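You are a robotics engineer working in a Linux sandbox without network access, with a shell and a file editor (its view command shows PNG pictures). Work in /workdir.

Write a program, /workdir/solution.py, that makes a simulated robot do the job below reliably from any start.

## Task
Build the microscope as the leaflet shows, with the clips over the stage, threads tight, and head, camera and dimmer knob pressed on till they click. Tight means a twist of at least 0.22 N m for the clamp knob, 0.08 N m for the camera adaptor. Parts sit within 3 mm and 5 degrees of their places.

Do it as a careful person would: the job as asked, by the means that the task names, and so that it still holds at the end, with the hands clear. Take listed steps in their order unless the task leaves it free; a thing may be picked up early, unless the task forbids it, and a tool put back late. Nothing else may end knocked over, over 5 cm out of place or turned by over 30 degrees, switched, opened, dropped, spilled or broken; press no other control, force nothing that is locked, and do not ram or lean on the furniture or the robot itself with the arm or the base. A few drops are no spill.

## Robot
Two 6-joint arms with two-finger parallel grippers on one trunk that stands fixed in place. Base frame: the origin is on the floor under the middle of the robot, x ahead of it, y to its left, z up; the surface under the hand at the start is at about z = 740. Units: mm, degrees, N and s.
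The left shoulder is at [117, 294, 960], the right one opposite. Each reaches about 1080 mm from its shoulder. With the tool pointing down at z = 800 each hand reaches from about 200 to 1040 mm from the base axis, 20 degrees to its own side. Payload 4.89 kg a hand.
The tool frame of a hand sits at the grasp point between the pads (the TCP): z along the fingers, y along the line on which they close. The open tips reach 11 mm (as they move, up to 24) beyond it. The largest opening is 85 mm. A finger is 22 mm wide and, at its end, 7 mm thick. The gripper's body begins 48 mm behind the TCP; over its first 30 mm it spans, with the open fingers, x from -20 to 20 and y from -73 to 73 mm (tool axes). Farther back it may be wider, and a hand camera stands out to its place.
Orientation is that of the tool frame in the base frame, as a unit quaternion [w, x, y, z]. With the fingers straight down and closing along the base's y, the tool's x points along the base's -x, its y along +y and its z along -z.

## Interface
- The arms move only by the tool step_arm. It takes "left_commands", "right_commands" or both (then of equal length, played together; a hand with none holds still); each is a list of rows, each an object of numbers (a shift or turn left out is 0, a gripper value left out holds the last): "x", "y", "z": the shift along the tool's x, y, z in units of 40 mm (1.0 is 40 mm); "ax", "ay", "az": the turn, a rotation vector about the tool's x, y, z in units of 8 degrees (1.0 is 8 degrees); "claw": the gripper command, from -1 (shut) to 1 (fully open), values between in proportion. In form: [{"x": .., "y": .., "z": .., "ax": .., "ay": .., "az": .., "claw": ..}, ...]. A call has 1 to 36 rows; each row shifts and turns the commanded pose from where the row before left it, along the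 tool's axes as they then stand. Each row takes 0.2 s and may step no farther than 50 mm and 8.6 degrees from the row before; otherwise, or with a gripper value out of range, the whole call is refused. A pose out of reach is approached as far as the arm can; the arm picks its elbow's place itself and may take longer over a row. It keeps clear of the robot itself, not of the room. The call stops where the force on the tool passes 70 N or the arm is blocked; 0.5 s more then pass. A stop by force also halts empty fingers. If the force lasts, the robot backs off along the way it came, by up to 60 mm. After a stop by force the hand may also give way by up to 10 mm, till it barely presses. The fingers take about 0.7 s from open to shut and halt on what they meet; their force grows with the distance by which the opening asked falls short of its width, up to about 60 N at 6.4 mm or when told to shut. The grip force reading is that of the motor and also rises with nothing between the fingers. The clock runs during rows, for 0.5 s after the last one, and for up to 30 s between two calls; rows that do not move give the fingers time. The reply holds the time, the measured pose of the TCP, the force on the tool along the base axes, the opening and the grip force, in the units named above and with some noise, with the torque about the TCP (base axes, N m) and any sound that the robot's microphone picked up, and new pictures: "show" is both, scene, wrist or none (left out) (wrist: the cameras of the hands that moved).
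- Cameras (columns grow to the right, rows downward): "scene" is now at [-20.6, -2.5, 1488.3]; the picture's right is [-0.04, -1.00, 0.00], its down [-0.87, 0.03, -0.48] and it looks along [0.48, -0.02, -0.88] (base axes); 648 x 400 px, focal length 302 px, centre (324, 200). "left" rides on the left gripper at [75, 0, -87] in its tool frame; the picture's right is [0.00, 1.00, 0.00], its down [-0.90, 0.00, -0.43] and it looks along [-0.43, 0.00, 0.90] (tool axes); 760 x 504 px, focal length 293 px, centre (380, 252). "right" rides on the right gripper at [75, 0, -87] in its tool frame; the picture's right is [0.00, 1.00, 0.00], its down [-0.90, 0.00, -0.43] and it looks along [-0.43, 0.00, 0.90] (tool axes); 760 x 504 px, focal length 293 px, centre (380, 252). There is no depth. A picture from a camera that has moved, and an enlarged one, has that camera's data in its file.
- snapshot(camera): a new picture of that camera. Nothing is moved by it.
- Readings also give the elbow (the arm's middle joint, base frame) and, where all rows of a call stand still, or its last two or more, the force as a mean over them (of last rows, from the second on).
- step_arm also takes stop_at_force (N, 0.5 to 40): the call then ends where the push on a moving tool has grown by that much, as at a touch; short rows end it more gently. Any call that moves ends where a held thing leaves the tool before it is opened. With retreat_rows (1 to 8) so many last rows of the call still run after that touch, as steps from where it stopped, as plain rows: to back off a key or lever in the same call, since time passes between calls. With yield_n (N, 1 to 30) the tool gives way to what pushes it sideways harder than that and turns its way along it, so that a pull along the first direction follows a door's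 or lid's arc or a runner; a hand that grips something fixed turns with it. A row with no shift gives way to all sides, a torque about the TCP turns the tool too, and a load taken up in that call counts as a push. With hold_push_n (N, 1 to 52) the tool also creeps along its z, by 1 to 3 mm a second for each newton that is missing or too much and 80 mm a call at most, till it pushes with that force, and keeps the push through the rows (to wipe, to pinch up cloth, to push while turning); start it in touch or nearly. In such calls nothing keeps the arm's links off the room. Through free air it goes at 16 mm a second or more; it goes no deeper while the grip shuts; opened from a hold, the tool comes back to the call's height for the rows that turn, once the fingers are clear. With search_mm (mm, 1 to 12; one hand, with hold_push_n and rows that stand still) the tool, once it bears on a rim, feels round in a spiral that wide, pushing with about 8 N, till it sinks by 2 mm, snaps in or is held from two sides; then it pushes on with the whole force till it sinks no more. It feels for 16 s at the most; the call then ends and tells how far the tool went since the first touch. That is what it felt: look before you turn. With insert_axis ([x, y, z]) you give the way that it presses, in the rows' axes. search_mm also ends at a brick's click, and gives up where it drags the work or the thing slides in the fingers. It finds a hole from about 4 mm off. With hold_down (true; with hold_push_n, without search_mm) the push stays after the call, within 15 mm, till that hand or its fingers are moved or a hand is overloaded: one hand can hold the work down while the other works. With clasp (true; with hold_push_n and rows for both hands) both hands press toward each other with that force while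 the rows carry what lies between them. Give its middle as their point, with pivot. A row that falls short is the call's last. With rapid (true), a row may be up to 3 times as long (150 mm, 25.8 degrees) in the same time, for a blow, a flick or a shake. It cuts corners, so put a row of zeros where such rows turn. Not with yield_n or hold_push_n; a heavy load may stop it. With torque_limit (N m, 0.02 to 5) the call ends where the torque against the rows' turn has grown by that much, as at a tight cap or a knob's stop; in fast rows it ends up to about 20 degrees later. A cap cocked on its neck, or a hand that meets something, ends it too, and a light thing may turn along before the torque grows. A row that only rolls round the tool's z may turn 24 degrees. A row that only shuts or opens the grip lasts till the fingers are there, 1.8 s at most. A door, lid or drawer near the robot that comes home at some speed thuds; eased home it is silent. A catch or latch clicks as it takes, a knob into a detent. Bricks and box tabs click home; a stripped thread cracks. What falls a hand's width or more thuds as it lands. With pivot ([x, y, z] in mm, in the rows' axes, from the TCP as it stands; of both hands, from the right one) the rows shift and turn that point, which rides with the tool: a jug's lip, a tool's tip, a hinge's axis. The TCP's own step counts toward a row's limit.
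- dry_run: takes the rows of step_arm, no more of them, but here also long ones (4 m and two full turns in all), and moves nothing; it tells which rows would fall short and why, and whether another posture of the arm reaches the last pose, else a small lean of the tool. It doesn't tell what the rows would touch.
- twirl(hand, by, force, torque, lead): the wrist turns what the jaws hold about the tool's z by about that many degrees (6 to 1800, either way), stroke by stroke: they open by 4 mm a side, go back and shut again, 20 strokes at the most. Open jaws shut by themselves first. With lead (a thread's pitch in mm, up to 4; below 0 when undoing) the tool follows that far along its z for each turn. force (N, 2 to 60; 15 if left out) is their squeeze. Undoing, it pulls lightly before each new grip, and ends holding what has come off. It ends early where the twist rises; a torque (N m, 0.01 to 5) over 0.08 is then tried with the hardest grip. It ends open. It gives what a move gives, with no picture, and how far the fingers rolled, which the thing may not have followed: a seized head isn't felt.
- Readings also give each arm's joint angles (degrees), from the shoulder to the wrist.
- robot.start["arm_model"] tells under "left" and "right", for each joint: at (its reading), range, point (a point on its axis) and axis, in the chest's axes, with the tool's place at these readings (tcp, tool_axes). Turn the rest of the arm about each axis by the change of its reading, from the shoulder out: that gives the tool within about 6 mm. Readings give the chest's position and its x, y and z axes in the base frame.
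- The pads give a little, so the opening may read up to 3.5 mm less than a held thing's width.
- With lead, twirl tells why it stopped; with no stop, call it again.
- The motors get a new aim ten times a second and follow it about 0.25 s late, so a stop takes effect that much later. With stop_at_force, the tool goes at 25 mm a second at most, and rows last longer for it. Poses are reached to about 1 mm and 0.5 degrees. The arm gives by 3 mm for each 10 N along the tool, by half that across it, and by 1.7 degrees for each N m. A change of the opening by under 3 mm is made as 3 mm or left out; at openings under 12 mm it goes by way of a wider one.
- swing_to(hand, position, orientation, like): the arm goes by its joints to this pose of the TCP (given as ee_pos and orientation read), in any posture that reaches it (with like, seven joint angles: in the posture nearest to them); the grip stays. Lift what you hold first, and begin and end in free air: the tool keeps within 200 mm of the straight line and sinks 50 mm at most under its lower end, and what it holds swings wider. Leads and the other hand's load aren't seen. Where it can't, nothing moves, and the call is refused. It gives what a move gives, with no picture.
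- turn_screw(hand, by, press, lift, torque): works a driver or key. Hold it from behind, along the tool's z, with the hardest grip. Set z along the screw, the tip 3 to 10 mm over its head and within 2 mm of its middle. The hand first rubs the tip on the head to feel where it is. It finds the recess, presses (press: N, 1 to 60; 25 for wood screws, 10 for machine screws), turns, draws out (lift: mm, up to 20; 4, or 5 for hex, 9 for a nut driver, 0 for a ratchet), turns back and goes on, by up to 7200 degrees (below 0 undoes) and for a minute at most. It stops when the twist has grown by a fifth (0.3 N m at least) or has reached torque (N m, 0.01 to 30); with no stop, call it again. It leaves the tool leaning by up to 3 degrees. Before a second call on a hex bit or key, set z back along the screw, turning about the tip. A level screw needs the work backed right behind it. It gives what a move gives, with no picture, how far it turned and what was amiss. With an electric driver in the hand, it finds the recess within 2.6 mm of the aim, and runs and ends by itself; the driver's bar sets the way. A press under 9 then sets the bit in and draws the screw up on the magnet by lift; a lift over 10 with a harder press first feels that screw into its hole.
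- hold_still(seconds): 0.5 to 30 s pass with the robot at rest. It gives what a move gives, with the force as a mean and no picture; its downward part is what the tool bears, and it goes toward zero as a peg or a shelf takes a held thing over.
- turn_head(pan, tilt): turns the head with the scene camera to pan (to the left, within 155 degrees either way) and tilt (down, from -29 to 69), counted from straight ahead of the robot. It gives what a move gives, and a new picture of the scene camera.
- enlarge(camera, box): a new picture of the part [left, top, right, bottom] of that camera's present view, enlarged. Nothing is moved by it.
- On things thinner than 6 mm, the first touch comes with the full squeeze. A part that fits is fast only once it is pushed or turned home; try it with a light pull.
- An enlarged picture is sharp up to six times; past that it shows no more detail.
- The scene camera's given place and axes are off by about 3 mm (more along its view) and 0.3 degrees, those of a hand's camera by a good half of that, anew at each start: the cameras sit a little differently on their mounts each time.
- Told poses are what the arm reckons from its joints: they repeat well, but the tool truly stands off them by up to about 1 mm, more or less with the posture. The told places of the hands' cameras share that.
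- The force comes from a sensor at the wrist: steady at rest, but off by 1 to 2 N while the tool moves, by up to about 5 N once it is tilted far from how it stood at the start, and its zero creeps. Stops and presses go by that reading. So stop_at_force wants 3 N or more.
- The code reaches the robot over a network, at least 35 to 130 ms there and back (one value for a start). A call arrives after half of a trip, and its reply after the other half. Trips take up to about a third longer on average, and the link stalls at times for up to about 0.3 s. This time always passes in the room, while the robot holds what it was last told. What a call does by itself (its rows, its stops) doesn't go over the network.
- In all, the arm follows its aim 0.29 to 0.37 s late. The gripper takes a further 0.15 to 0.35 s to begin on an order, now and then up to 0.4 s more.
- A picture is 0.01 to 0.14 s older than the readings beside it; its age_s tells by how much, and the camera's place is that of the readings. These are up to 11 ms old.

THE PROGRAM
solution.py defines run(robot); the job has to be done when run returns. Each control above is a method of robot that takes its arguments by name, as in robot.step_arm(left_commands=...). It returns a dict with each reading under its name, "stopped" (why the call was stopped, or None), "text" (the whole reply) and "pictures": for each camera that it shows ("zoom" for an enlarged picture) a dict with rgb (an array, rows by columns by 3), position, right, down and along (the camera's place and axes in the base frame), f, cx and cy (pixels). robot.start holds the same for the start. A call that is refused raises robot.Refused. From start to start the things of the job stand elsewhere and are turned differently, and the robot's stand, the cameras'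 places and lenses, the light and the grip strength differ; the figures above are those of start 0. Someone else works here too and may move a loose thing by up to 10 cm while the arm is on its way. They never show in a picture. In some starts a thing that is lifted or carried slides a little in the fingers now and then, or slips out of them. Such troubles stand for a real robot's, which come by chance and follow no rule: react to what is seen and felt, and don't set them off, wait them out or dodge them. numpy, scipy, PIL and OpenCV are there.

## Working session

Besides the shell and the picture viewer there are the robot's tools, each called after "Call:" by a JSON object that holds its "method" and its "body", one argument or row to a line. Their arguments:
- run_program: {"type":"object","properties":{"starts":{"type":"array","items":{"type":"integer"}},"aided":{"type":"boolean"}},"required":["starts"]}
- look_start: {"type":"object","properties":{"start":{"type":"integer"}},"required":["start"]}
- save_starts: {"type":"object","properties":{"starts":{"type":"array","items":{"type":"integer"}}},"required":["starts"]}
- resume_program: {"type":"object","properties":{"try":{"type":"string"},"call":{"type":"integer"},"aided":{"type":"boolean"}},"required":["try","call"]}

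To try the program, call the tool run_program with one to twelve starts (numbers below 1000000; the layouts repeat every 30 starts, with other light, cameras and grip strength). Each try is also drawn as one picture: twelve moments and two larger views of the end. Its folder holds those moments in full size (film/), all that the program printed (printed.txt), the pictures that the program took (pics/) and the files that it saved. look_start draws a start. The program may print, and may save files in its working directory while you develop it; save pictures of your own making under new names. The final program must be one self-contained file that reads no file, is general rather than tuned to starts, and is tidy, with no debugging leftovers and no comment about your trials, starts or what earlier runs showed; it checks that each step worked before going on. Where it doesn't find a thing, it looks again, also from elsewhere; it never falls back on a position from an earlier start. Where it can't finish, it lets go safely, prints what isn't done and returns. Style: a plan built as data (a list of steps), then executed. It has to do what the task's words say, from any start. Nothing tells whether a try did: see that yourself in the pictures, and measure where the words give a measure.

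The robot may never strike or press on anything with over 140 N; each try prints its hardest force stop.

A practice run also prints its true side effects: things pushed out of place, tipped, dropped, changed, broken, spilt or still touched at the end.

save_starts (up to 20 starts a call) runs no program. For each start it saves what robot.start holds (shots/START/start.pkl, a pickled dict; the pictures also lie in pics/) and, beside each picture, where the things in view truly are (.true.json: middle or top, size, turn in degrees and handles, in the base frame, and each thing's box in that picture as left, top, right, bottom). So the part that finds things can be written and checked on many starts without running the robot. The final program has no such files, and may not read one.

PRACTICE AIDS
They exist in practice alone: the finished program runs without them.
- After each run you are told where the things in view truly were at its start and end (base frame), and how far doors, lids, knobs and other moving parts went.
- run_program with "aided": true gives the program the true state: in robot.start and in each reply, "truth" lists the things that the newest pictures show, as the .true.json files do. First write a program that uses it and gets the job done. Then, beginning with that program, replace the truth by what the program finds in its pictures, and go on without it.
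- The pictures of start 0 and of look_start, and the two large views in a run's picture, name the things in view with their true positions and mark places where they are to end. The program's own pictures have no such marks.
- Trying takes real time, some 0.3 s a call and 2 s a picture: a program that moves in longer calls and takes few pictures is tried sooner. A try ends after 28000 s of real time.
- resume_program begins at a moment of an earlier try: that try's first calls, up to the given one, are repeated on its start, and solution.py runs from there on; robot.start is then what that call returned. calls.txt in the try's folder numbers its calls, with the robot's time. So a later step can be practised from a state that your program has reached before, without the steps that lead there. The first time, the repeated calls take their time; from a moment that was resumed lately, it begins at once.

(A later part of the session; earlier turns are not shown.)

```bash
cd /workdir && cat src/i_grasp.py src/j_plan.py src/k_job.py
```

```text
# ---------------------------------------------------------------------------
# Choosing how to take a part, so that it can also be put where it belongs
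# ---------------------------------------------------------------------------

ALL_ROUND = tuple(range(0, 180, 15))


@dataclass(eq=False)
class Hold:
    """Two opposite lines on a part that the pads may close on; they run along the z of the frame at."""
    width: float
    low: float
    high: float
    across: tuple = ALL_ROUND       # headings of the closing line
    at: np.ndarray = field(default_factory=shift)
    soft: bool = False              # it gives in the grip, so it is taken gently and in the middle of the pads
    cost: float = 0.0

    @property
    def closed(self):
        return self.width - (6.0 if self.soft else 8.0)

    def fits(self, opening):
        """Whether the fingers have stopped where this hold would stop them."""
        return max(self.width - (7.5 if self.soft else 4.0), 0.5) < opening < self.width + 2.0

    def opened(self, more):
        return float(np.clip(self.width + more, 12, WIDEST))


HOLDS = {
    "dimmer knob": [Hold(20, 0.5, 14.3)],
    "stage plate": [Hold(56, 1, 11.3)],
    "stage clip": [Hold(14.4, 26.3, 35.3), Hold(14, 14.5, 22.5, cost=1),
                   Hold(1.2, -4.3, 4.3, (90,), shift(28, 0, 23.7) @ SIDEWAYS, cost=2)],
    "long spacer": [Hold(34, 4, 38, (0, 90))],
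    "ring light": [Hold(22, 1, 11, (90,), shift(52)), Hold(34, 2, 26, (90,), shift(COLUMN), cost=4),
                   Hold(34, 13, 26, (0,), shift(COLUMN), cost=6), Hold(10.4, 1, 11, (0,), shift(-23.5), cost=7)],
    "short spacer": [Hold(34, 2, 14, (0, 90))],
    "focus arm": [Hold(28, 2, 18, (90,), shift(52)), Hold(54.4, 2.5, 17.5, (90,), cost=3),
                  Hold(34, 21, 34, (0,), shift(COLUMN), cost=6), Hold(6.9, 2.5, 18, (0,), shift(-23.75), cost=8)],
    "column washer": [Hold(31.8, 0.6, 7.4), Hold(8, -15, 15, (90,), shift(z=4) @ SIDEWAYS, cost=15)],
    "clamp knob": [Hold(33.7, 2, 19.4)],
    "zoom body": [Hold(54, 45.5, 70.5, (0,)), Hold(40, 14, 41, (0, 90), cost=5),
                  Hold(65, 48, 68, (90,), shift(0, -5.5), cost=8)],
    "head": [Hold(40, 12, 38, (90,), shift(20)), Hold(74.5, 12, 38, (0,), shift(3.4), cost=1),
             *(Hold(30, 20, 48, (90,), shift(-16, 0, 25) @ turn(X, side), cost=6) for side in (90, -90))],
    "camera adaptor": [Hold(28, 2, 23.5)],
    "camera": [Hold(36, 6, 34.6)],
    "eye tube": [Hold(28, 17, 37.4)],
    "eyepiece": [Hold(26, 16, 36)],
    "eye cup": [Hold(35, 8.1, 17.4, soft=True)],
}
STEEPEST = 62.0         # the most that the fingers may slant from straight down
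BACK = 45.0             # how far behind its grasp the hand waits
WIDE, NARROW = 14, 6    # by how much the fingers open beyond a part's width


@cache
def bites(hold, slant):
    """Tool poses at one slant, the closing line along y, at which the pads cover enough of the hold; their costs."""
    reach = tip_reach(hold.width)
    aside = np.arange(-9, 12.1, 1.5) * np.sign(slant) if slant % 180 else [0.0]
    tips = np.array([(x, 0, z) for x in aside for z in np.arange(hold.low - 12, hold.high + 9, 1.0 + abs(slant) / 90)])
    poses = np.array([pointing(0, slant, tip) @ shift(z=-reach) for tip in tips])
    on_pad = apply(np.linalg.inv(poses), np.linspace(hold.low, hold.high, 40)[:, None] * Z) - (0, 0, reach)
    depth = np.minimum.reduce([11 - np.abs(on_pad[..., 0]), -on_pad[..., 2], 36 + on_pad[..., 2]])
    covered = np.clip(depth / 2.5, 0, 1).mean(1) * (hold.high - hold.low)
    off_centre = np.abs(on_pad[..., 0].mean(1)) * (0.5 if hold.soft else 0.02)
    costs = hold.cost + 36 / np.clip(covered, 0.1, 16) + 0.03 * covered + off_centre
    return poses[covered > 3], costs[covered > 3]


def finger_ends(opening):
    return np.array([(x, side * (opening / 2 + y), tip_reach(opening) - back) for side in (1, -1) for y in (0, 6.4)
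                     for x, back in ((-11, 2), (-8, 0), (0, 0), (8, 0), (11, 2))])


def slant_of(poses):
    return np.degrees(np.arccos(np.clip(-poses[..., 2, 2], -1, 1)))


def slant_cost(slant):
    return slant / 25 + (slant / 45) ** 2


def nearness(room, least, worth, far=12.0):
    return np.where(room < least, np.inf, worth / np.clip(room, 0.5, far) - worth / far)


@dataclass
class Move:
    """How an arm is to take a part (grasp: the tool in the part's frame) and where it is to put it."""
    arm: Arm
    hold: Hold
    grasp: np.ndarray
    opening: float
    start: np.ndarray
    goal: np.ndarray
    cost: float


class Planner:
    """Finds the cheapest way to take a part from one of some starts and put it at one of some goals."""

    def __init__(self, bench, part, starts, goals, rise, steepest=STEEPEST):
        self.arms, self.shape, self.rise, self.steepest = bench.arms, part.shape, rise, min(steepest + 3, STEEPEST)
        self.starts, self.goals, self.mishaps = np.asarray(starts), np.asarray(goals), bench.mishaps
        others = bench.others(part)
        self.floor = [body for body in others if body.shape.materials[0] in (MAT, TABLE)]
        self.things = [*without(others, self.floor), *bench.stand]

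    def _ways(self, hold, slant):
        """The sides from which a hold may be taken at this slant, and the least that each costs."""
        level = heading(self.starts[0, 2, :3]) * (hold.across == ALL_ROUND)     # one closing line is to be level
        ways = np.array([hold.at @ turn(Z, level + across + side) for across in hold.across for side in (-90, 90)])
        at_start, at_goal = (slant_of(T @ ways @ pointing(0, slant)) for T in (self.starts[0], self.goals[0]))
        fine = (at_start <= STEEPEST) & (at_goal <= self.steepest)
        return ways[fine], (slant_cost(at_start) + slant_cost(at_goal))[fine]

    def _grasps(self, hold, slant, ways):
        """For each way, the two best bites going by the fingers alone."""
        poses, costs = bites(hold, slant)
        grasps = ways[:, None] @ poses
        costs = np.tile(costs, (len(ways), 1))
        ends = apply(grasps.reshape(-1, 4, 4), finger_ends(hold.opened(NARROW)))
        for places in (self.starts, self.goals):
            room = np.max([clearance(apply(T, ends), 0.0, self.floor + self.things, 12.0)
                           for T in places[::1 + len(places) // 5]], 0)
            costs += nearness(room, 0.7, 4.0).reshape(costs.shape)
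        live = np.isfinite(costs)
        if live.any():
            room = clearance_at(np.linalg.inv(grasps[live]), self.shape.skin, 0.0, hand_parts(hold.width + 8)[:2], 4.0)
            costs[live] += nearness(room, 0.7, 5.0, 3.5)
        rows, best = np.arange(len(ways))[:, None], np.argsort(costs, axis=1)[:, :2]
        live = np.isfinite(costs[rows, best])
        return grasps[rows, best][live], bites(hold, slant)[1][best][live]

    def _hand_costs(self, stops, opening):
        """What the nearness of things costs at each row of stops (the first is the deepest)."""
        costs = np.zeros(len(stops[0]))
        for poses, bodies, least, worth in [(stops[0], self.floor, 0.7, 4.0), (stops[0], self.things, 1.0, 5.0),
                                            *((poses, self.things, 1.0, 2.0) for poses in stops[1:])]:
            live = np.flatnonzero(np.isfinite(costs))
            if len(live):
                costs[live] += nearness(hand_room(poses[live], opening, bodies, far=12.0), least, worth)
        return costs

    def _arm_costs(self, arm, stops, costs):
        costs = costs + slant_cost(slant_of(stops[0])) + 0.002 * np.maximum(-arm.sign * stops[0][:, 1, 3] + 100, 0)
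        for T in (T for unlucky, T in self.mishaps if unlucky is arm):
            costs += 3.0 * (np.linalg.norm(stops[0][:, :3] - T[:3], axis=1) < (0.4, 0.4, 0.4, 25)).all(1)
        for poses in (stops[0], stops[-1], stops[0] @ shift(z=-BACK - 15)):
            live = np.flatnonzero(np.isfinite(costs))
            if len(live):
                costs[live] += nearness(arm.elbow_room(poses[live], self.things + self.floor, alone=True), 4, 6.0, 35)
        return costs

    def _end(self, places, grasps, openings, rise):
        """Costs (arm, place, grasp) of having the hand there, and the opening that suits each."""
        poses = (places[:, None] @ grasps).reshape(-1, 4, 4)
        _, firsts, copies = np.unique(poses.reshape(-1, 16).round(3) + 0.0, axis=0, return_index=True, return_inverse=True)
        poses, copies = poses[firsts], copies.reshape(len(places), -1)
        stops = [poses, poses @ shift(z=-18), poses @ shift(z=-BACK), shift(z=rise / 2) @ poses, shift(z=rise) @ poses]
        choices = np.array([self._hand_costs(stops, opening) + k for k, opening in enumerate(openings)])
        costs = np.array([self._arm_costs(arm, stops, choices.min(0)) for arm in self.arms])
        return costs[:, copies], np.array(openings)[choices.argmin(0)][copies]

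    def _try(self, hold, slant, ways):
        grasps, own = self._grasps(hold, slant, ways)
        if not len(grasps):
            return None
        room = clearance_at(np.linalg.inv(grasps), self.shape.skin, 0.0, hand_parts(hold.width + 8), 4.0)
        own = own + nearness(room, 0.7, 5.0, 3.5)
        picks, openings = self._end(self.starts, grasps, [hold.opened(WIDE), hold.opened(NARROW)], 30)
        live = np.flatnonzero(np.isfinite(picks.min((0, 1)) + own))
        if not len(live):
            return None
        grasps, picks, openings = grasps[live], picks[..., live] + own[live], openings[:, live]
        puts = self._end(self.goals, grasps, [hold.opened(NARROW)], self.rise)[0]
        totals = picks.min(1)[:, None] + puts
        for k, arm in enumerate(self.arms):
            totals[k] += 0.3 * arm.parked + 0.3 * np.linalg.norm(
                (self.goals[:, None] @ grasps)[..., :2, 0]
                - (self.starts[picks[k].argmin(0)] @ grasps)[:, :2, 0], axis=-1)
        k, goal, grasp = np.unravel_index(np.argmin(totals), totals.shape)
        start = picks[k, :, grasp].argmin()
        return Move(self.arms[k], hold, grasps[grasp], openings[start, grasp], self.starts[start], self.goals[goal],
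                    totals[k, goal, grasp])

    def best(self):
        """The best Move, or None."""
        options = []
        for hold, slant in itertools.product(HOLDS[self.shape.name], range(-165, 181, 15)):
            ways, costs = self._ways(hold, slant)
            if len(ways) and len(bites(hold, slant)[1]):
                options.append((costs.min() + bites(hold, slant)[1].min(), hold, slant, ways))
        best = None
        for bound, *option in sorted(options, key=lambda option: option[0]):
            if best is not None and bound > best.cost - 0.7:
                break
            move = self._try(*option)
            if move is not None and move.cost < (math.inf if best is None else best.cost):
                best = move
        return best


# ---------------------------------------------------------------------------
# The plan: the leaflet's steps, in its order
# ---------------------------------------------------------------------------

@dataclass(eq=False)
class Step:
    name: str
    onto: str               # the earlier step whose part takes this one
    seat: np.ndarray        # its pose in the finished microscope
    depth: float            # how far it goes on or in after the first touch
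    part: str = ""
    axis: float = 0.0       # where along the part's x it is joined
    press: float = 0.0      # the height on it of the face that is pressed to send it home
    clicks: bool = False    # it clicks as it gets there
    torque: float = 0.0     # it has to be screwed this tight, N m
    swivels: bool = False   # it may go in any way round and be turned there
    slant: float = 50.0     # how far from upright the fingers may hold it

    def __post_init__(self):
        self.shape = KIT[self.part or self.name]


def make_plan():
    head = DECK + 126
    sides = tuple(zip(("left", "right"), CLIP_HOLES, TUBE_HOLES))
    return [
        Step("dimmer knob", "base", shift(*DIMMER_PIN, DECK), 10, press=15, clicks=True, slant=0),
        Step("stage plate", "base", shift(z=DECK - 3), 3, slant=30),
        *(Step(f"{side} stage clip", "base", shift(*hole, DECK - 14) @ turn(Z, heading(hole) + 180), 14,
               "stage clip", swivels=True, slant=60) for side, hole, _ in sides),
        Step("long spacer", "base", shift(COLUMN, 0, DECK), 120, slant=60),
        Step("ring light", "base", shift(z=DECK + 40), 80, axis=COLUMN),
        Step("short spacer", "base", shift(COLUMN, 0, DECK + 68), 52),
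        Step("focus arm", "base", shift(z=DECK + 84), 36, axis=COLUMN),
        Step("column washer", "base", shift(COLUMN, 0, DECK + 120), 20, slant=30),
        Step("clamp knob", "base", shift(COLUMN, 0, DECK + 128), 12, torque=0.22, slant=0),
        Step("zoom body", "focus arm", shift(z=DECK + 62), 30, slant=30),
        Step("head", "zoom body", shift(z=head), 10, press=40, clicks=True, slant=0),
        Step("camera adaptor", "head", shift(PHOTO_PORT, 0, head + 40), 8.5, torque=0.08, slant=0),
        Step("camera", "camera adaptor", shift(PHOTO_PORT, 0, head + 64), 10, press=36.1, clicks=True,
             slant=0),
        *(Step(f"{side} eye tube", "head", shift(*hole, head + 24), 16, "eye tube", slant=20)
          for side, _, hole in sides),
        *(Step(f"{side} eyepiece", f"{side} eye tube", shift(*hole, head + 47), 15, "eyepiece", slant=20)
          for side, _, hole in sides),
        *(Step(f"{side} eye cup", f"{side} eyepiece", shift(*hole, head + 75.4), 8.7, "eye cup", press=18, slant=20)
          for side, _, hole in sides),
    ]


PLAN = make_plan()


# ---------------------------------------------------------------------------
# Deciding on the next move
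# ---------------------------------------------------------------------------

SEATS = {"base": np.eye(4), **{step.name: step.seat for step in PLAN}}
AWKWARD = 20.0      # the cost of a Move beyond which a detour is looked for
HOVER = 22.0        # how far above its first touch a part is looked at


class Scheme(Bench):
    def seat(self, step):
        """Where the step's part belongs, going by the part that takes it."""
        return upright(self.built[step.onto].T @ inverse(SEATS[step.onto]) @ step.seat)

    def mouth(self, step):
        """Where the step's part first meets the part that takes it."""
        return apply(self.seat(step), (step.axis, 0, step.depth))

    def free_spots(self, part):
        """Three places on the mat that have room round them and are easy to reach."""
        steps = np.arange(-255, 256, 15.0)
        points = apply(self.furniture[0].T, [(x, y, 10) for x in steps[2:-2] for y in steps])
        things = [body for body in self.others(part) if body.shape.materials[0] not in (MAT, TABLE)]
        room = np.minimum(clearance(points[:, None] + 12 * Z, 0.0, things, 90.0) - part.shape.radius,
                          clearance(points[:, None] + 120 * Z, 0.0, things, 190.0) - 100)
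        handy = (560, np.clip(part.middle[1], -150, 150), TABLE_TOP)
        worth = room - 200 * (room < 15) - 0.15 * np.linalg.norm(points - handy, axis=1)
        spots = []
        for _ in range(3):
            spots.append(points[np.argmax(worth)])
            worth[np.linalg.norm(points - spots[-1], axis=1) < 100] -= 999
        return spots

    def stations(self, part, tilt, spots, height=0.0):
        """Poses with a given tilt in which the part may be put down, to be taken anew."""
        tilt = moved(tilt, -apply(tilt, part.shape.middle))
        tilt = moved(tilt, (height - apply(tilt, part.shape.corners)[:, 2].min()) * Z)
        return np.array([shift(*spot) @ turn(Z, yaw) @ tilt for spot in spots for yaw in range(0, 360, 30)])

    def _advance(self, step, part, starts, spots):
        """The best Move from one of the starts to the seat, or else to an upright stand on the mat."""
        seat, rise = self.seat(step), step.depth + HOVER
        choices = [(0.0, step.shape.copies(seat), rise, step.slant)]
        if step.swivels and abs(starts[0][2, 2]) < 0.99:
            choices.append((3.0, [seat @ turn(Z, yaw) for yaw in range(0, 360, 15)], rise, step.slant))
        if step.shape.stands and starts[0][2, 2] < 0.99:
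            choices.append((4.0, self.stations(part, np.eye(4), spots), HOVER, STEEPEST))
        best = None
        for extra, *goals in choices:
            if best is None or best.cost > 8 + extra:
                move = Planner(self, part, starts, *goals).best()
                if move is not None and move.cost + extra < (math.inf if best is None else best.cost):
                    best, move.cost = move, move.cost + extra
        return best

    def _relay(self, step, part, spots, rest, limit):
        """A Move that lays the part down so that it goes on from there for less than limit, or None."""
        stations = self.stations(part, rest, spots)
        left = np.arange(len(stations))
        tilted = angle(rest[2, :3], part.T[2, :3])
        ways_down = [(rest, 0.0), (rest, 3.0)] + [(part.T, 1.0), (part.T, 6.0)] * (3 < tilted < 45)
        for _ in range(4):
            onward = self._advance(step, part, stations[left], spots)
            if onward is None or onward.cost > limit:
                return None
            k = np.argmin([sum(gap(T, onward.start)) for T in stations])
            for tilt, height in ways_down:
                move = Planner(self, part, [part.T], self.stations(part, tilt, spots, height)[k:k + 1], HOVER).best()
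                if move is not None:
                    return move
            left = [i for i in left if gap(stations[i], onward.start)[1] > 40]
        return None

    def plan_aside(self, part):
        """A Move that puts a part down elsewhere, tilted as it is; or None."""
        spots = [spot for spot in self.free_spots(part) if np.linalg.norm((spot - part.middle)[:2]) > 45]
        return Planner(self, part, [part.T], self.stations(part, part.T, spots, 1.0), HOVER).best()

    def plan_move(self, step, part):
        """The next Move that brings a part toward its seat; it may first have to be laid down more handily."""
        spots = self.free_spots(part)
        direct = self._advance(step, part, [part.T], spots)
        if direct is not None and direct.cost < AWKWARD:
            return direct
        for rest in part.shape.rests_near(part.T):
            move = self._relay(step, part, spots, rest, math.inf if direct is None else direct.cost - 4) or direct
            if move is not None:
                return move
        move = self.plan_aside(part)
        if move is None:
            raise Cramped(f"there is no room to take the {part.shape.name}")
        return move
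```

```bash
cd /workdir && sed -n 1,260p src/l_job.py
```

```text
# ---------------------------------------------------------------------------
# Doing the steps
# ---------------------------------------------------------------------------

SEATED = 2.3        # a part that is no higher than this above its seat sits in it,
ASKEW = 3.0         # unless it leans by more than this
PITCH = 1.25
CLICK = "snap"      # what the microphone calls it


def span_for(shape):
    return float(np.clip(2.2 * shape.radius + 50, 100, 200))


def on_the_table(part):
    """Where to look first for a part that has fallen."""
    return moved(part.T, (TABLE_TOP + 20 - part.middle[2]) * Z)


class Job(Scheme):
    def __init__(self, robot):
        super().__init__(robot)
        self.todo = list(PLAN)
        self.part = self.move = None        # the part at hand, and how it is being moved
        self.fast = False                   # it has been pressed home, or its thread is tight
        self.presses = 0
        self.falls = []                     # where parts have fallen
        self.doubts = []

    def note(self, *words, **things):
        pass

    # -- Looking

    def screens_for(self, part):
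        return [body for body in self.others(part) if body.shape.spacing <= 3 and body.near(part, 60)]

    def restock(self, views=(), spurned=()):
        self.take_stock([step.shape.name for step in self.todo], views, spurned)

    def examine(self, part, views):
        """Add close pictures of a loose part to the views till they show just how it lies; False if they don't."""
        for _ in range(2):
            views += self.look_round(part.middle, 2, 150 + part.shape.radius, span_for(part.shape) + 50,
                                     eyes=[view.eye for view in views], part=part)
            seen = self.recognise(part, views)
            self.note("inspect", seen, views=views, bodies=[part])
            if seen:
                return True
        return False

    def inspect(self, step):
        """Choose a loose part for the step, and find out just how it lies."""
        for attempt in range(6):
            parts = [part for part in self.loose if part.shape is step.shape]
            if self.part not in parts:
                self.part = min(parts, key=lambda part: np.linalg.norm(part.middle - self.mouth(step)), default=None)
            views = []
            if self.part is not None and self.examine(self.part, views):
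                return
            if self.part is None or attempt % 2 or not self.seek(self.part):
                self.restock(views)
        raise Missing(f"no {step.shape.name} is to be seen")

    def sight(self, arm, part, point):
        """Close pictures of a part at the microscope, which is first put where the arm's camera shows it."""
        views, span = [], span_for(part.shape) + 10
        for looker in [looker for looker in (arm, arm.other) if not looker.parked and looker.faces(point)]:
            close = looker.look(point, span + 10 * len(views))
            if views:
                views.append(self.line_up(close, [part], point))
                continue
            wide = looker.look((point + self.base.middle) / 2, 330)
            fit = self.track([wide], [part], self.base.middle, math.inf, 10.0, level(5, 2))
            if fit.support < FAINT and fit.count > 30:
                raise Displaced("the microscope is no longer where it was")
            self.track([close], [part], point, 50, 4.0, level(1.2, 0.5))
            views.append(close)
        return views

    def see_load(self, arm, views):
        """Find how the part lies between the fingers; it may have slid."""
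        held, tool = arm.held, arm.tool
        shape, screens = held.shape, self.screens_for(held)
        pinch = apply(tool, (0, 0, tip_reach(arm.opening) - 5))
        down = -unit(Z - tool[2, 1] * tool[:3, 1])
        slides = np.array([moved(turned(held.T, turn(tool[:3, 1], tip), pinch), sunk * down + aside * np.cross(down, tool[:3, 1]))
                           for tip in range(-24, 25, 6) for aside in range(-4, 5, 2) for sunk in range(-6, 19, 2)])
        search = Search(views, self.tops())
        search.assume(self.bodies)
        slides = [*slides[np.argsort(-search.marks(shape, slides)[0])[:5]],
                  *(moved(held.T, sunk * down) for sunk in range(0, 21, 4))]
        hold = self.move.hold
        spin = 3.0 if hold.across == ALL_ROUND else 0.7
        shifts = np.array((0.4, 0.03, 1.2) if hold.soft else (1.0, 0.7, 1.2))     # squashed, it shows no true outline
        kept = fit_edges(shape, held.T, views, screens, 3.0, slack(shifts, (0.5, 0.8, spin), tool))
        fits = [fit_edges(shape, T, views, screens, 3.0, slack(1.7 * shifts, (0.7, 3.0, spin), tool)) for T in slides]
        slid = max(fits, key=lambda fit: fit.support)
        fit = slid if slid.support > (1.2 if len(views) > 1 else 1.6) * kept.support else kept
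        self.note("load", [round(f.support, 2) for f in (kept, *fits)], fit.count, apply(fit.T, shape.middle) - held.middle, tool[:3, :3].T @ rotvec(fit.T @ inverse(held.T)), views=views, bodies=[Body(shape, fit.T), *screens], prior=held)
        if fit.support < (0.1 if hold.soft else 0.13) and fit.count > 60:
            raise Trouble(f"the {shape.name} doesn't show between the fingers")
        arm.load.T = inverse(tool) @ fit.T

    def at_seat(self, step):
        """Whether the part at hand was last seen or left at its seat."""
        return self.part is not None and np.linalg.norm((apply(self.part.T, (step.axis, 0, 0)) - self.mouth(step))[:2]) < 25

    def see_at_seat(self, step):
        """How high above its seat pictures show the part at hand; None if it isn't there."""
        if not self.at_seat(step):
            return None
        part, shape, joint = self.part, step.shape, (step.axis, 0, 0)
        arm = self.nearest_arm(part.middle) if self.move is None else self.move.arm
        for attempt in range(3):
            spin = turn(Z, heading(part.T[:3, 0]) - heading(self.seat(step)[:3, 0]))
            if attempt and not self.look_round(apply(self.seat(step), shape.middle), 1, 170 + shape.radius, 300, arm,
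                                               [(arm.tool @ arm.camera.seat)[:3, 3]], part):
                break
            views = self.sight(arm, part, apply(self.seat(step) @ spin, shape.middle))
            if not views:
                continue
            seat = self.seat(step)
            seat = seat @ spin if step.swivels else min(shape.copies(seat), key=lambda T: gap(T, part.T)[1])
            screens, pivot = self.screens_for(part), apply(seat, joint)
            fits = [fit_edges(shape, shift(z=height) @ seat, views, screens, 3.0,
                              slack((0.5, 0.5, 1.5), (0.7, 0.7, 5.0 if step.swivels else 1.5)), pivot=pivot)
                    for height in np.linspace(0, step.depth, 2 + min(int(step.depth / 5), 6))]
            fit = max(fits, key=lambda fit: fit.support * (1.15 if fit is fits[0] else 1.0))
            leaning = max((fit_edges(shape, turned(fit.T, turn(axis, 4), pivot), views, screens, 3.0,
                                     slack((0.7, 0.7, 1.5), (2.0, 2.0, 1.5)), pivot=pivot) for axis in (X, Y, -X, -Y)),
                          key=lambda fit: fit.support)
            self.note("check", [round(f.support, 2) for f in fits], fit.count, apply(fit.T, joint) - pivot, rotvec(fit.T @ inverse(seat)), "lean", leaning.support, angle(leaning.T[:3, 2], Z), views=views, bodies=[Body(shape, fit.T), *screens])
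            if leaning.support > max(1.2 * fit.support, 0.3) and fit.count > 40 and angle(leaning.T[:3, 2], Z) > ASKEW:
                part.T = leaning.T
            elif fit.support > 0.22 and fit.count > 40:
                yaw = turn(Z, heading(fit.T[:3, 0]) - heading(seat[:3, 0]))
                part.T = shift(z=apply(fit.T, joint)[2] - pivot[2]) @ turned(seat, yaw, pivot)
            else:
                continue
            search = Search(views, self.tops())
            search.assume(self.others(part))
            height = apply(part.T, joint)[2] - pivot[2]
            self.note("colours", search.rate(part).merit, height)
            if height > -SEATED and search.rate(part).merit > Search.BELIED:
                return height
        part.T = on_the_table(part)
        return None

    def see_swivelled(self, step):
        """Look which way a built-in part that swivels points now; True if it has been turned."""
        part, seat = self.built[step.name], self.seat(step)
        views = [self.line_up(view, [part], part.middle) for view in self.look_round(part.middle, 2, 200, 170, part=part)]
        if not views:
            return False
        search, spins = Search(views, self.tops()), np.array([seat @ turn(Z, yaw) for yaw in range(0, 360, 3)])
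        search.assume(self.others(part))
        kept, found = (fit_edges(part.shape, T, views, self.screens_for(part), 3.0, slack(0.5, (0.3, 0.3, 5.0)), pivot=seat[:3, 3])
                       for T in (part.T, spins[np.argmax(search.marks(part.shape, spins)[0])]))
        fit = found if found.support > 1.1 * kept.support else kept
        self.note("review", kept.support, found.support, gap(fit.T, seat)[1], views=views, bodies=[Body(part.shape, fit.T)])
        if fit.support < 0.24 or gap(fit.T, seat)[1] < 4:
            return False
        part.T = seat @ turn(Z, heading(fit.T[:3, 0]) - heading(seat[:3, 0]))
        return True

    # -- Handling

    def take(self, move):
        arm, part, shape = move.arm, self.part, self.part.shape
        self.move = move
        self.note("move", move=move)
        arm.other.park()
        arm.travel(part.T @ move.grasp @ shift(z=-BACK), move.opening)
        view = arm.look(part.middle, span_for(shape))
        fit = fit_edges(shape, part.T, [view], self.screens_for(part), 2.5, slack(0.6, 0.7))
        self.note("hover", fit.support, fit.T[:3, 3] - part.T[:3, 3], gap(fit.T, part.T)[1], views=[view], bodies=[Body(shape, fit.T)])
        if fit.support < (0.12 if self.mishaps else 0.17) and fit.count > 40:
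            raise Trouble(f"the {shape.name} is no longer where it was")
        part.T = fit.T
        grasp = part.T @ move.grasp
        arm.ease(grasp @ shift(z=-28), 50)
        arm.ease(grasp, stop_at_force=8)
        if gap(arm.tool, grasp)[0] > 2.5:
            raise Hindered(f"the fingers met something on their way to the {shape.name}")
        width = arm.grip(move.hold.closed)
        self.note("grip", width, move.hold.width, arm.read("gripper_force"), arm.read("force"))
        if not move.hold.fits(width):
            arm.grip(move.opening)
            raise Trouble(f"the fingers did not close on the {shape.name} as expected")
        self.loose.remove(part)
        arm.load = Body(shape, inverse(arm.tool) @ part.T)
        arm.load.T[1, 3] -= apply(arm.load.T @ move.hold.at, (0, 0, (move.hold.low + move.hold.high) / 2))[1]

    def draw_out(self, by):
        """Lift the held part in its seat, unless it resists."""
        arm = self.move.arm
        if arm.slide(moved(arm.aim, by * Z), 25, stop_at_force=8)["stopped"]:
            arm.slide(arm.tool, 25)
            self.let_go()
            raise Trouble(f"the {self.part.shape.name} sticks where it is")

    def let_go(self):
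        """Open the fingers a little and draw back; the part counts as loose again."""
        arm = self.move.arm
        self.part.T, arm.load = arm.held.T, None
        self.loose.append(self.part)
        arm.grip(self.move.hold.opened(NARROW))
        arm.slide(arm.aim @ shift(z=-BACK), 60)

    def put_down(self, goal):
        arm = self.move.arm
        arm.travel(shift(z=HOVER) @ goal @ inverse(arm.load.T))
        if not arm.ease(shift(z=8) @ goal @ inverse(arm.load.T), 20, stop_at_force=4)["stopped"]:
            arm.ease(shift(z=-1.5) @ goal @ inverse(arm.load.T), 10, stop_at_force=4)
        self.let_go()

    def carry(self, goal):
        """Bring the load to a pose. It is kept low, and rises only beside the microscope, far from the table's edges."""
        arm = self.move.arm
        start, load = arm.aim, arm.held.middle
        spots = apply(self.base.T, [(x, side * y, 0) for x in (10, 50, 90) for side in (1, -1) for y in (120, 150, 190)])
        if goal[2, 3] > start[2, 3] + 70 and np.linalg.norm((spots - load)[:, :2], axis=1).min() > 40:
            stops = np.array([moved(start, (*(spot - load)[:2], rise)) for spot in spots for rise in (0, 25, 50)])
            way, rest = (np.linalg.norm((stops - T)[:, :2, 3], axis=1) for T in (start, goal))
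            self.go_to_best(arm, stops[way < way.min() + 120], (way + rest + 2 * stops[:, 2, 3])[way < way.min() + 120])
        arm.travel(goal)

    def insert(self, step, spin):
        """Bring the held part down into its seat, as far as a light push takes it; False if it stays out."""
        arm = self.move.arm

        def tool_at(height):
            return shift(z=height) @ self.seat(step) @ spin @ inverse(arm.load.T)

        def height():
            return float(apply(arm.held.T, (step.axis, 0, 0))[2] - self.seat(step)[2, 3])

        self.carry(tool_at(step.depth + HOVER))
        held, mouth = arm.held, self.mouth(step)
        stops = [tool_at(0) @ turn(Z, yaw) for yaw in range(0, 360, 60 if step.torque else 360)]
        marks = np.concatenate([held.skin[::len(held.shape.skin) // 16], np.tile(mouth + 3 * Z, (6, 1))])
        self.watch(arm, marks, [*stops, tool_at(0) @ shift(z=-BACK - 30)])
        views = self.sight(arm, held, (mouth + held.middle) / 2)
        if views:
            self.see_load(arm, views)
        if not arm.ease(tool_at(step.depth + 6), 25, stop_at_force=5)["stopped"]:
            arm.ease(tool_at(max(step.depth - 18, -1)), 10, stop_at_force=5)
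        self.note("touch", height(), step.depth, arm.read("force"))
        entered = max(step.depth - SEATED, step.depth / 2)
        enough = entered if step.clicks or step.torque else min(entered, SEATED)
        for width in (0, 3, 6) if height() < entered else (3, 6):
            if width:
                arm.play([], wait=3, hold_push_n=10, search_mm=width, insert_axis=[float(v) for v in -arm.tool[2, :3]])
                self.note("searched", height(), arm.read("force"))
            if height() < entered and not step.torque:
                arm.slide(moved(arm.aim, -(height() + 8) * Z), 25 if height() > 20 else 10, stop_at_force=14)
                self.note("down", height(), arm.read("force"))
```

```bash
cd /workdir && sed -n 260,500p src/l_job.py; cat dev/hooks.py
```

```text
                self.note("down", height(), arm.read("force"))
            if height() < enough:
                return True
        arm.slide(moved(arm.aim, (step.depth + HOVER - height()) * Z), 30)
        return False

    def screw(self, step):
        """Turn the held part till the twist at the wrist is half as much again as its thread needs."""
        arm = self.move.arm
        for _ in range(3):
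            reply = self.call("twirl", hand=arm.side, by=1260, force=25, torque=1.5 * step.torque, lead=PITCH)
            arm.aim = arm.tool
            self.note("twirl", arm.held.T[2, 3] - self.seat(step)[2, 3], arm.read("moment"))
            self.fast = "rose to the torque" in reply["text"]
            if self.fast or "hold nothing" in reply["text"]:
                break

    def press(self, step):
        """Press the part home with the finger tips: a soft one lightly on its rim, others till they click."""
        opening, force, speeds, beyond = (0, 40, (8, 16, 25), 20) if step.clicks else (24, 5, (5,), self.presses - 0.4)
        arm, top = self.move.arm, apply(self.seat(step), (0, 0, step.press))
        above = frame(-Z, (self.move.goal @ self.move.grasp)[:3, 1], top + (step.depth + 4 + tip_reach(opening)) * Z)
        arm.travel(moved(above, 25 * Z))
        arm.grip(opening)
        self.presses += 1
        for speed in speeds:
            arm.ease(above, 40)
            arm.ease(moved(above, -(step.depth + 4 + beyond) * Z), speed, stop_at_force=force)
            self.note("pressed", arm.tool[2, 3] - tip_reach(opening) - top[2], self.sounds, arm.read("force"))
            if CLICK in self.sounds:
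                break
        arm.slide(moved(above, 15 * Z), 50)
        arm.grip(WIDEST)

    def take_at_seat(self, step):
        for slant in sorted({min(step.slant, 15), step.slant}):
            move = Planner(self, self.part, [self.part.T], step.shape.copies(self.seat(step)), 2.0, slant).best()
            if move is not None:
                return self.take(move)
        raise Trouble(f"there is no room to turn the {step.name}")

    def tighten(self, step, height):
        """Take a threaded part anew and screw it on; if it has bound too high, it is first turned back."""
        self.take_at_seat(step)
        if self.fast and height > SEATED:
            self.call("twirl", hand=self.move.arm.side, by=-360 * max(step.depth - height, 1) / PITCH, force=25, lead=-PITCH)
        self.screw(step)
        self.let_go()

    def swivel(self, step):
        """Turn a part in its hole till it points as it should."""
        self.take_at_seat(step)
        self.draw_out(2.5)
        arm, seat = self.move.arm, self.seat(step)
        by = wrap(heading(seat[:3, 0]) - heading(arm.held.T[:3, 0]))
        arcs = [np.array([turned(arm.aim, turn(Z, yaw), seat[:3, 3]) for yaw in np.linspace(0, way, 2 + int(abs(way) / 6))])
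                for way in (by, by - math.copysign(360, by))]
        costs = [np.abs(np.diff(arm.joints(arc), axis=0)).sum()
                 + 1e3 * (np.minimum(hand_room(arc, arm.opening, self.bodies), arm.elbow_room(arc, self.bodies)) < 0).sum()
                 for arc in arcs]
        arm.play(arcs[np.argmin(costs)][1:])
        arm.slide(moved(arm.aim, -8 * Z), 10, stop_at_force=8)
        self.let_go()

    def bring(self, step, height=None):
        """Take the part at hand (from so high in its seat) and put it in, or else down where it can be taken better."""
        move, seat = self.plan_move(step, self.part), self.seat(step)
        self.take(move)
        if height is None:
            move.arm.slide(moved(move.arm.aim, 30 * Z), 40)
        else:
            self.draw_out(step.depth + HOVER - height)
        self.fast, self.presses, self.sounds = False, 0, ""
        if gap(move.goal, seat)[0] > 1:
            self.put_down(move.goal)
            return
        if not any(self.insert(step, inverse(seat) @ move.goal) for _ in range(2)):
            raise Trouble(f"the {step.name} would not go in")
        if step.torque:
            self.screw(step)
        self.let_go()

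    def make_room(self):
        """Put a neighbour of the part at hand aside; False if there is none that can be moved."""
        gaps = {other: other.distance(self.part.skin).min() for other in without(self.loose, [self.part])}
        for other in sorted(gaps, key=gaps.get):
            move = gaps[other] < 40 and self.examine(other, []) and self.plan_aside(other)
            if move:
                self.part = other
                self.take(move)
                move.arm.slide(moved(move.arm.aim, 30 * Z), 40)
                self.put_down(move.goal)
                return True
        return False

    # -- Working through the plan

    def advance(self, step):
        """Look how far the step has got, and do what comes next; True if nothing is left to do."""
        height = self.see_at_seat(step)
        if height is None:
            self.inspect(step)
            self.bring(step)
            return False
        self.fast |= step.clicks and CLICK in self.sounds
        entered = height < step.depth - SEATED
        sits = height < SEATED and angle(self.part.T[:3, 2], Z) < ASKEW
        if entered and step.press and self.presses < 3 and not (sits and (self.fast or not step.clicks)):
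            self.press(step)
        elif entered and step.torque and not (sits and self.fast):
            self.tighten(step, height)
        elif not sits:
            self.bring(step, height)
        elif step.swivels and step.shape.apart(self.part.T, self.seat(step))[1] > 2.5:
            self.swivel(step)
        else:
            return True
        return False

    def recover(self, step, troubles):
        """Get the hands empty and clear after the last of the troubles, and avoid the same move from now on."""
        trouble, move = troubles[-1], self.move
        self.note("TROUBLE", trouble)
        if move is not None:
            self.mishaps += [(move.arm, T @ move.grasp) for T in (move.start, move.goal)]
        for arm in self.arms:
            if arm.load is not None and isinstance(trouble, Dropped):
                self.let_go()
                self.part.T = on_the_table(self.part)
                self.falls.append(self.part.middle)
            elif arm.load is None and arm.room(arm.aim[None])[0] < 15:
                arm.slide(arm.aim @ shift(z=-BACK), 50)
        if isinstance(trouble, Displaced):
            self.find_microscope()
        if move is not None and move.arm.load is not None:
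            self.put_down(move.start)
        again = sum(type(earlier) is type(trouble) for earlier in troubles) % 2 == 0
        if again and isinstance(trouble, Hindered) and not self.at_seat(step):
            self.restock()
        if again and isinstance(trouble, Cramped) and not self.make_room():
            self.restock(spurned=[self.part])

    def do(self, step, part=None):
        self.part, self.move, self.mishaps = part, None, []
        self.fast, self.presses, self.sounds = False, 0, ""
        troubles, handled = [], 0
        for _ in range(16):
            try:
                if len(troubles) > handled:
                    handled = len(troubles)
                    self.recover(step, troubles)
                if self.advance(step):
                    break
            except Exception as trouble:
                if isinstance(trouble, Missing) and any(isinstance(earlier, Missing) for earlier in troubles):
                    raise
                troubles.append(trouble)
        else:
            raise Trouble(troubles[-1] if troubles else f"the {step.name} doesn't come to sit as it should")
        if step.clicks and not self.fast:
            self.doubts.append(f"the {step.name} was pressed hard and looks home, but no click was heard")
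        self.part.T[2, 3] = self.seat(step)[2, 3]
        self.loose.remove(self.part)
        self.built[step.name] = self.part

    def prepare(self):
        for attempt in range(3):
            try:
                self.find_base()
                self.calibrate()
                self.restock()
                return
            except Trouble as trouble:
                self.note("prepare", trouble)
                if attempt == 2:
                    raise

    def review(self):
        """Turn back what a falling part has knocked round."""
        falls, self.falls = self.falls, []
        for step in PLAN:
            part = self.built.get(step.name)
            if step.swivels and part and any(np.linalg.norm((fall - part.middle)[:2]) < 150 for fall in falls):
                try:
                    if self.see_swivelled(step):
                        self.loose.append(self.built.pop(step.name))
                        self.do(step, part)
                except Trouble as trouble:
                    self.withdraw()
                    self.doubts.append(f"the {step.name} may have been knocked round, and {trouble}")

    def work(self):
        while self.todo:
            self.do(self.todo[0])
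            self.todo.pop(0)
            self.review()

    def withdraw(self):
        """Leave nothing in the hands, and the hands clear of the bench."""
        for arm in self.arms:
            with suppress(Trouble):
                if arm.load is not None:
                    self.put_down(self.move.start)
            with suppress(Trouble):
                if arm.load is not None:
                    arm.slide(moved(arm.aim, (TABLE_TOP - arm.held.bounds[0][2]) * Z), 25, stop_at_force=4)
                    self.let_go()
        for arm in self.arms:
            with suppress(Trouble):
                arm.park()


def run(robot):
    job = Job(robot)
    try:
        job.prepare()
        job.work()
    except Exception as trouble:
        job.note("TROUBLE", trouble)
        print(f"Stopped: {trouble}. Not done: {', '.join(step.name for step in job.todo)}.")
    else:
        print("The microscope is built.")
    job.withdraw()
    for doubt in job.doubts:
        print(f"Not certain: {doubt}.")
import pickle,time,os,json,traceback,re
np.set_printoptions(precision=2,suppress=True,linewidth=200)
_K=int(os.getcwd().split('start')[-1]);_CFG=json.load(open('/workdir/tmp/cfg.json'));_LOG=open('log.txt','w');_N=[0,0];_T0=time.time();_TR=[]
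def _f(w): return f'{w:.2f}' if isinstance(w,(float,np.floating)) else '('+' '.join(map(_f,w))+')' if isinstance(w,tuple) else str(w)
def _log(*w): print(*map(_f,w),file=_LOG,flush=True)
_call=Rig.call
def call(self,control,**a):
    _N[0]+=1;r=_call(self,control,**a)
    if control not in('enlarge','turn_head'):
        opts={k:v for k,v in a.items() if not k.endswith('commands') and k!='insert_axis'}
        open('texts.txt','a').write(f'#{_N[0]} {control} {opts}\n{r["text"]}\n')
        extra=[l for l in r['text'].split('\n') if l.strip() and not re.match(r'(t|left_[\w ]*|right_[\w ]*|chest [\w ]*|head pan, tilt):',l)]
        extra=[l for l in extra if not re.match(r'(Executed|Played) \d+ (of \d+ )?rows?\.$',l)]
        extra=[l for l in extra if not re.search('joints allow|changed by as much|stops so far',l)]
        if extra: _log('   #',_N[0],control,*opts.values(),'|',' / '.join(extra)[:520])
    return r
Rig.call=call
def _overlay(view,bodies):
    im=(255*(view.rgb/255.)**.75).astype('u1')
    for b,c in zip(bodies,[(255,0,255)]+[(0,255,0)]*60):
        t=Trace(b,view,[s for s in bodies if s is not b],1,250)
        if t.count:
            for p in view.project(apply(b.T,t.local))[0]: cv2.circle(im,(int(p[0]*16),int(p[1]*16)),20,c,-1,cv2.LINE_AA,4)
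    return im
def _state(self):
    return dict(furniture=[(b.shape.name,b.T) for b in self.furniture],loose=[(b.shape.name,b.T) for b in self.loose],built={k:(b.shape.name,b.T) for k,b in self.built.items()},
      mounts=[(c.mount,c.tint,c.seat) for c in(self.head,self.arms[0].camera,self.arms[1].camera)],aims=[a.aim for a in self.arms],todo=[s.name for s in self.todo],call=_N[0],
      loads=[a.load and (a.load.shape.name,a.load.T) for a in self.arms],state={k:x for k,x in self.state.items() if k not in('pictures','text','truth')})
def note(self,*words,views=(),bodies=(),move=None,prior=None):
    if move is not None:
        m=move;words+=(m.arm.side,'w',m.hold.width,'open',m.opening,'cost',m.cost,'slants',slant_of(np.array([m.start@m.grasp,m.goal@m.grasp])).round(),'tip',apply(m.grasp,[0,0,tip_reach(m.hold.width)]).round(1),'cam',round(heading((m.goal@m.grasp)[:3,0])),'to',m.goal[:3,3].round(),round(angle(m.goal[:3,2],Z)))
    if words[0]=='inspect': words+=(bodies[0].middle.round(1),round(angle(bodies[0].T[:3,2],Z),1))
    if words[0] in('load','check','hover','inspect') and len(bodies):
        c=[t for t in self.state.get('truth') or [] if t['name']==bodies[0].shape.name and 'centre' in t];mid=sum(bodies[0].bounds)/2
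        if c: t=min(c,key=lambda t:np.linalg.norm(mid-t['centre']));words+=('ERR',(mid-t['centre']).round(1),'tilt',round(angle(bodies[0].T[:3,2],Z)),t.get('tilt'),*(['yaw',round(wrap(heading(bodies[0].T[:3,0])-t.get('yaw',t.get('turn',0))-90,bodies[0].shape.symmetry),1)] if bodies[0].shape.symmetry and bodies[0].T[2,2]>.9 else []),*(['PRIOR',(sum(prior.bounds)/2-t['centre']).round(1)] if prior else []))
    if len(views):
        _N[1]+=1;words+=(f'[{_N[1]}]',)
        for i,v in enumerate(views):
            im=_overlay(v,list(bodies));cv2.putText(im,f'{_N[1]} {words[0]} {self.todo[0].name if self.todo else ""}',(5,28),0,.9,(255,255,0),2);cv2.imwrite(f'n{_N[1]:03d}_{i}.jpg',im[:,:,::-1])
        pickle.dump(dict(words=words,truth=self.state.get('truth'),prior=prior and prior.T,job=_state(self),bodies=[(b.shape.name,b.T) for b in bodies],views=[dict(cam=v.camera.name,png=cv2.imencode('.png',v.rgb)[1],told=v.told,f=v.f,centre=v.centre,screens=[(s.shape.name,s.T) for s in v.screens if s.shape.name!='link']) for v in views]),open(f'n{_N[1]:03d}.pkl','wb'))
    _log(f' {self.state["t"]:.0f}s',*words)
    if words[0]=='TROUBLE':
        if not isinstance(words[1],Trouble): _log(''.join(traceback.format_exception(words[1])))
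        _TR.append(1);pickle.dump(_state(self),open(f't{len(_TR):02d}.pkl','wb'))
        if len(_TR)>_CFG.get('troubles',10): raise _Enough
Job.note=note
def _restore(job,S):
    B=lambda x:Body(KIT[x[0]],x[1].copy())
    job.furniture=[B(x) for x in S['furniture']];job.loose=[B(x) for x in S['loose']];job.built={k:B(x) for k,x in S['built'].items()}
    for c,(m,t,s) in zip((job.head,job.arms[0].camera,job.arms[1].camera),S['mounts']): c.mount,c.tint,c.seat=m,t,s
    job.todo=[s for s in PLAN if s.name in S['todo']]
_do=Job.do
class _Enough(BaseException): pass
def do(self,step,part=None):
    if part is not None: _log('== redo',step.name);return _do(self,step,part)
    i=PLAN.index(step);pickle.dump(_state(self),open(f's{i:02d}.pkl','wb'))
    if i>=_CFG.get('stop',99): raise _Enough
    if _CFG.get('bail') and self.state['t']>_CFG['bail']: raise _Enough
    _log(f'== {i} {step.name} call {_N[0]} t {self.state["t"]:.0f} real {time.time()-_T0:.0f}');return _do(self,step)
Job.do=do
_ts=Bench.take_stock
def take_stock(self,names,views=(),spurned=()):
    _TR.append(1) if len(names)<20 else 0
    if len(_TR)>_CFG.get('troubles',10): raise _Enough
    _ts(self,names,views,spurned);_log(' stock',len(self.loose),'of',len(names),f't {self.state["t"]:.0f}',[(p.shape.name,*map(int,p.middle),round(angle(p.T[:3,2],Z))) for p in self.loose if p.T[2,2]<.97],[b.shape.name for b in self.furniture[4:]])
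Bench.take_stock=take_stock
_prepare=Job.prepare
def prepare(self):
    path=f'/workdir/tmp/ready{_K}.pkl'
    if _CFG.get('resume'):
        S=pickle.load(open(_CFG['resume'],'rb'));_restore(self,S);self.state.update(self.robot.real_start);_N[0]=S['call']
        for a,aim in zip(self.arms,S['aims']): a.aim=aim
    elif _CFG.get('cached') and os.path.exists(path):
        for arm in self.arms: arm.slide(moved(arm.aim,max(0.,1150-arm.aim[2,3])*Z),200)
        self.clear_the_view();_restore(self,pickle.load(open(path,'rb')));self.face(self.middle)
    else:
        _prepare(self);pickle.dump(_state(self),open(path,'wb'))
    if 'only' in _CFG: self.todo=[PLAN[i] for i in _CFG['only']]
Job.prepare=prepare
_sight=Job.sight;_J=dict(_CFG.get('jolt',{}))
def sight(self,arm,part,point):
    if _J.get(str(_K))==PLAN.index(self.todo[0]):
        _J.clear();M=moved(turned(np.eye(4),turn(Z,12),self.base.middle),(50,-40,0));_log('JOLT')
        for b in self.built.values(): b.T=M@b.T
    return _sight(self,arm,part,point)
Job.sight=sight
_review=Job.review;_W=dict(_CFG.get('twist',{}))
def review(self):
    w=_W.get(str(_K))
    if w and len(PLAN)-len(self.todo)==w[0]:
        _W.clear();step=PLAN[w[1]];true=step.seat;part=self.built.pop(step.name);self.loose.append(part);_log('TWIST')
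        step.seat=true@turn(Z,w[2]);self.part=part;self.move=None
        try: self.swivel(step)
        except Trouble as e: _log('twist failed',e)
        step.seat=true;self.loose.remove(part);self.built[step.name]=part;part.T=self.seat(step);self.falls.append(self.base.middle)
    _review(self)
Job.review=review
_plan=Scheme.plan_move;_C=dict(_CFG.get('cramp',{}));_CN=[0]
def plan_move(self,step,part):
    if _C.get(str(_K))==PLAN.index(step) and _CN[0]<2: _CN[0]+=1;raise Cramped('test')
    return _plan(self,step,part)
Scheme.plan_move=plan_move
_bring=Job.bring;_L={i:u for i,u in _CFG.get('lay',{}).get(str(_K),[])}
def bring(self,step,height=None):
    u=_L.pop(PLAN.index(step),None)
    if u is None: return _bring(self,step,height)
    part=self.part;m=Planner(self,part,[part.T],self.stations(part,align(unit(u),Z),self.free_spots(part),2.),HOVER).best();_log('LAY',u,m and m.cost)
    if m is None: return
    self.take(m);m.arm.slide(moved(m.arm.aim,30*Z),40);self.put_down(m.goal)
Job.bring=bring
_run=run
def run(robot):
    if not _CFG.get('resume'): pickle.dump({k:v for k,v in robot.start.items() if k!='truth'},open('start.pkl','wb'))
    if _CFG.get('resume'):
        class R:
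            start=pickle.load(open(f'/workdir/shots/{_K}/start.pkl','rb'));real_start=robot.start;Refused=robot.Refused
            def __getattr__(s,k): return getattr(robot,k)
        r=R()
    else: r=robot
    try: _run(r)
    except _Enough: pass
    except Exception: _log(traceback.format_exc());print(traceback.format_exc()[-300:])
```

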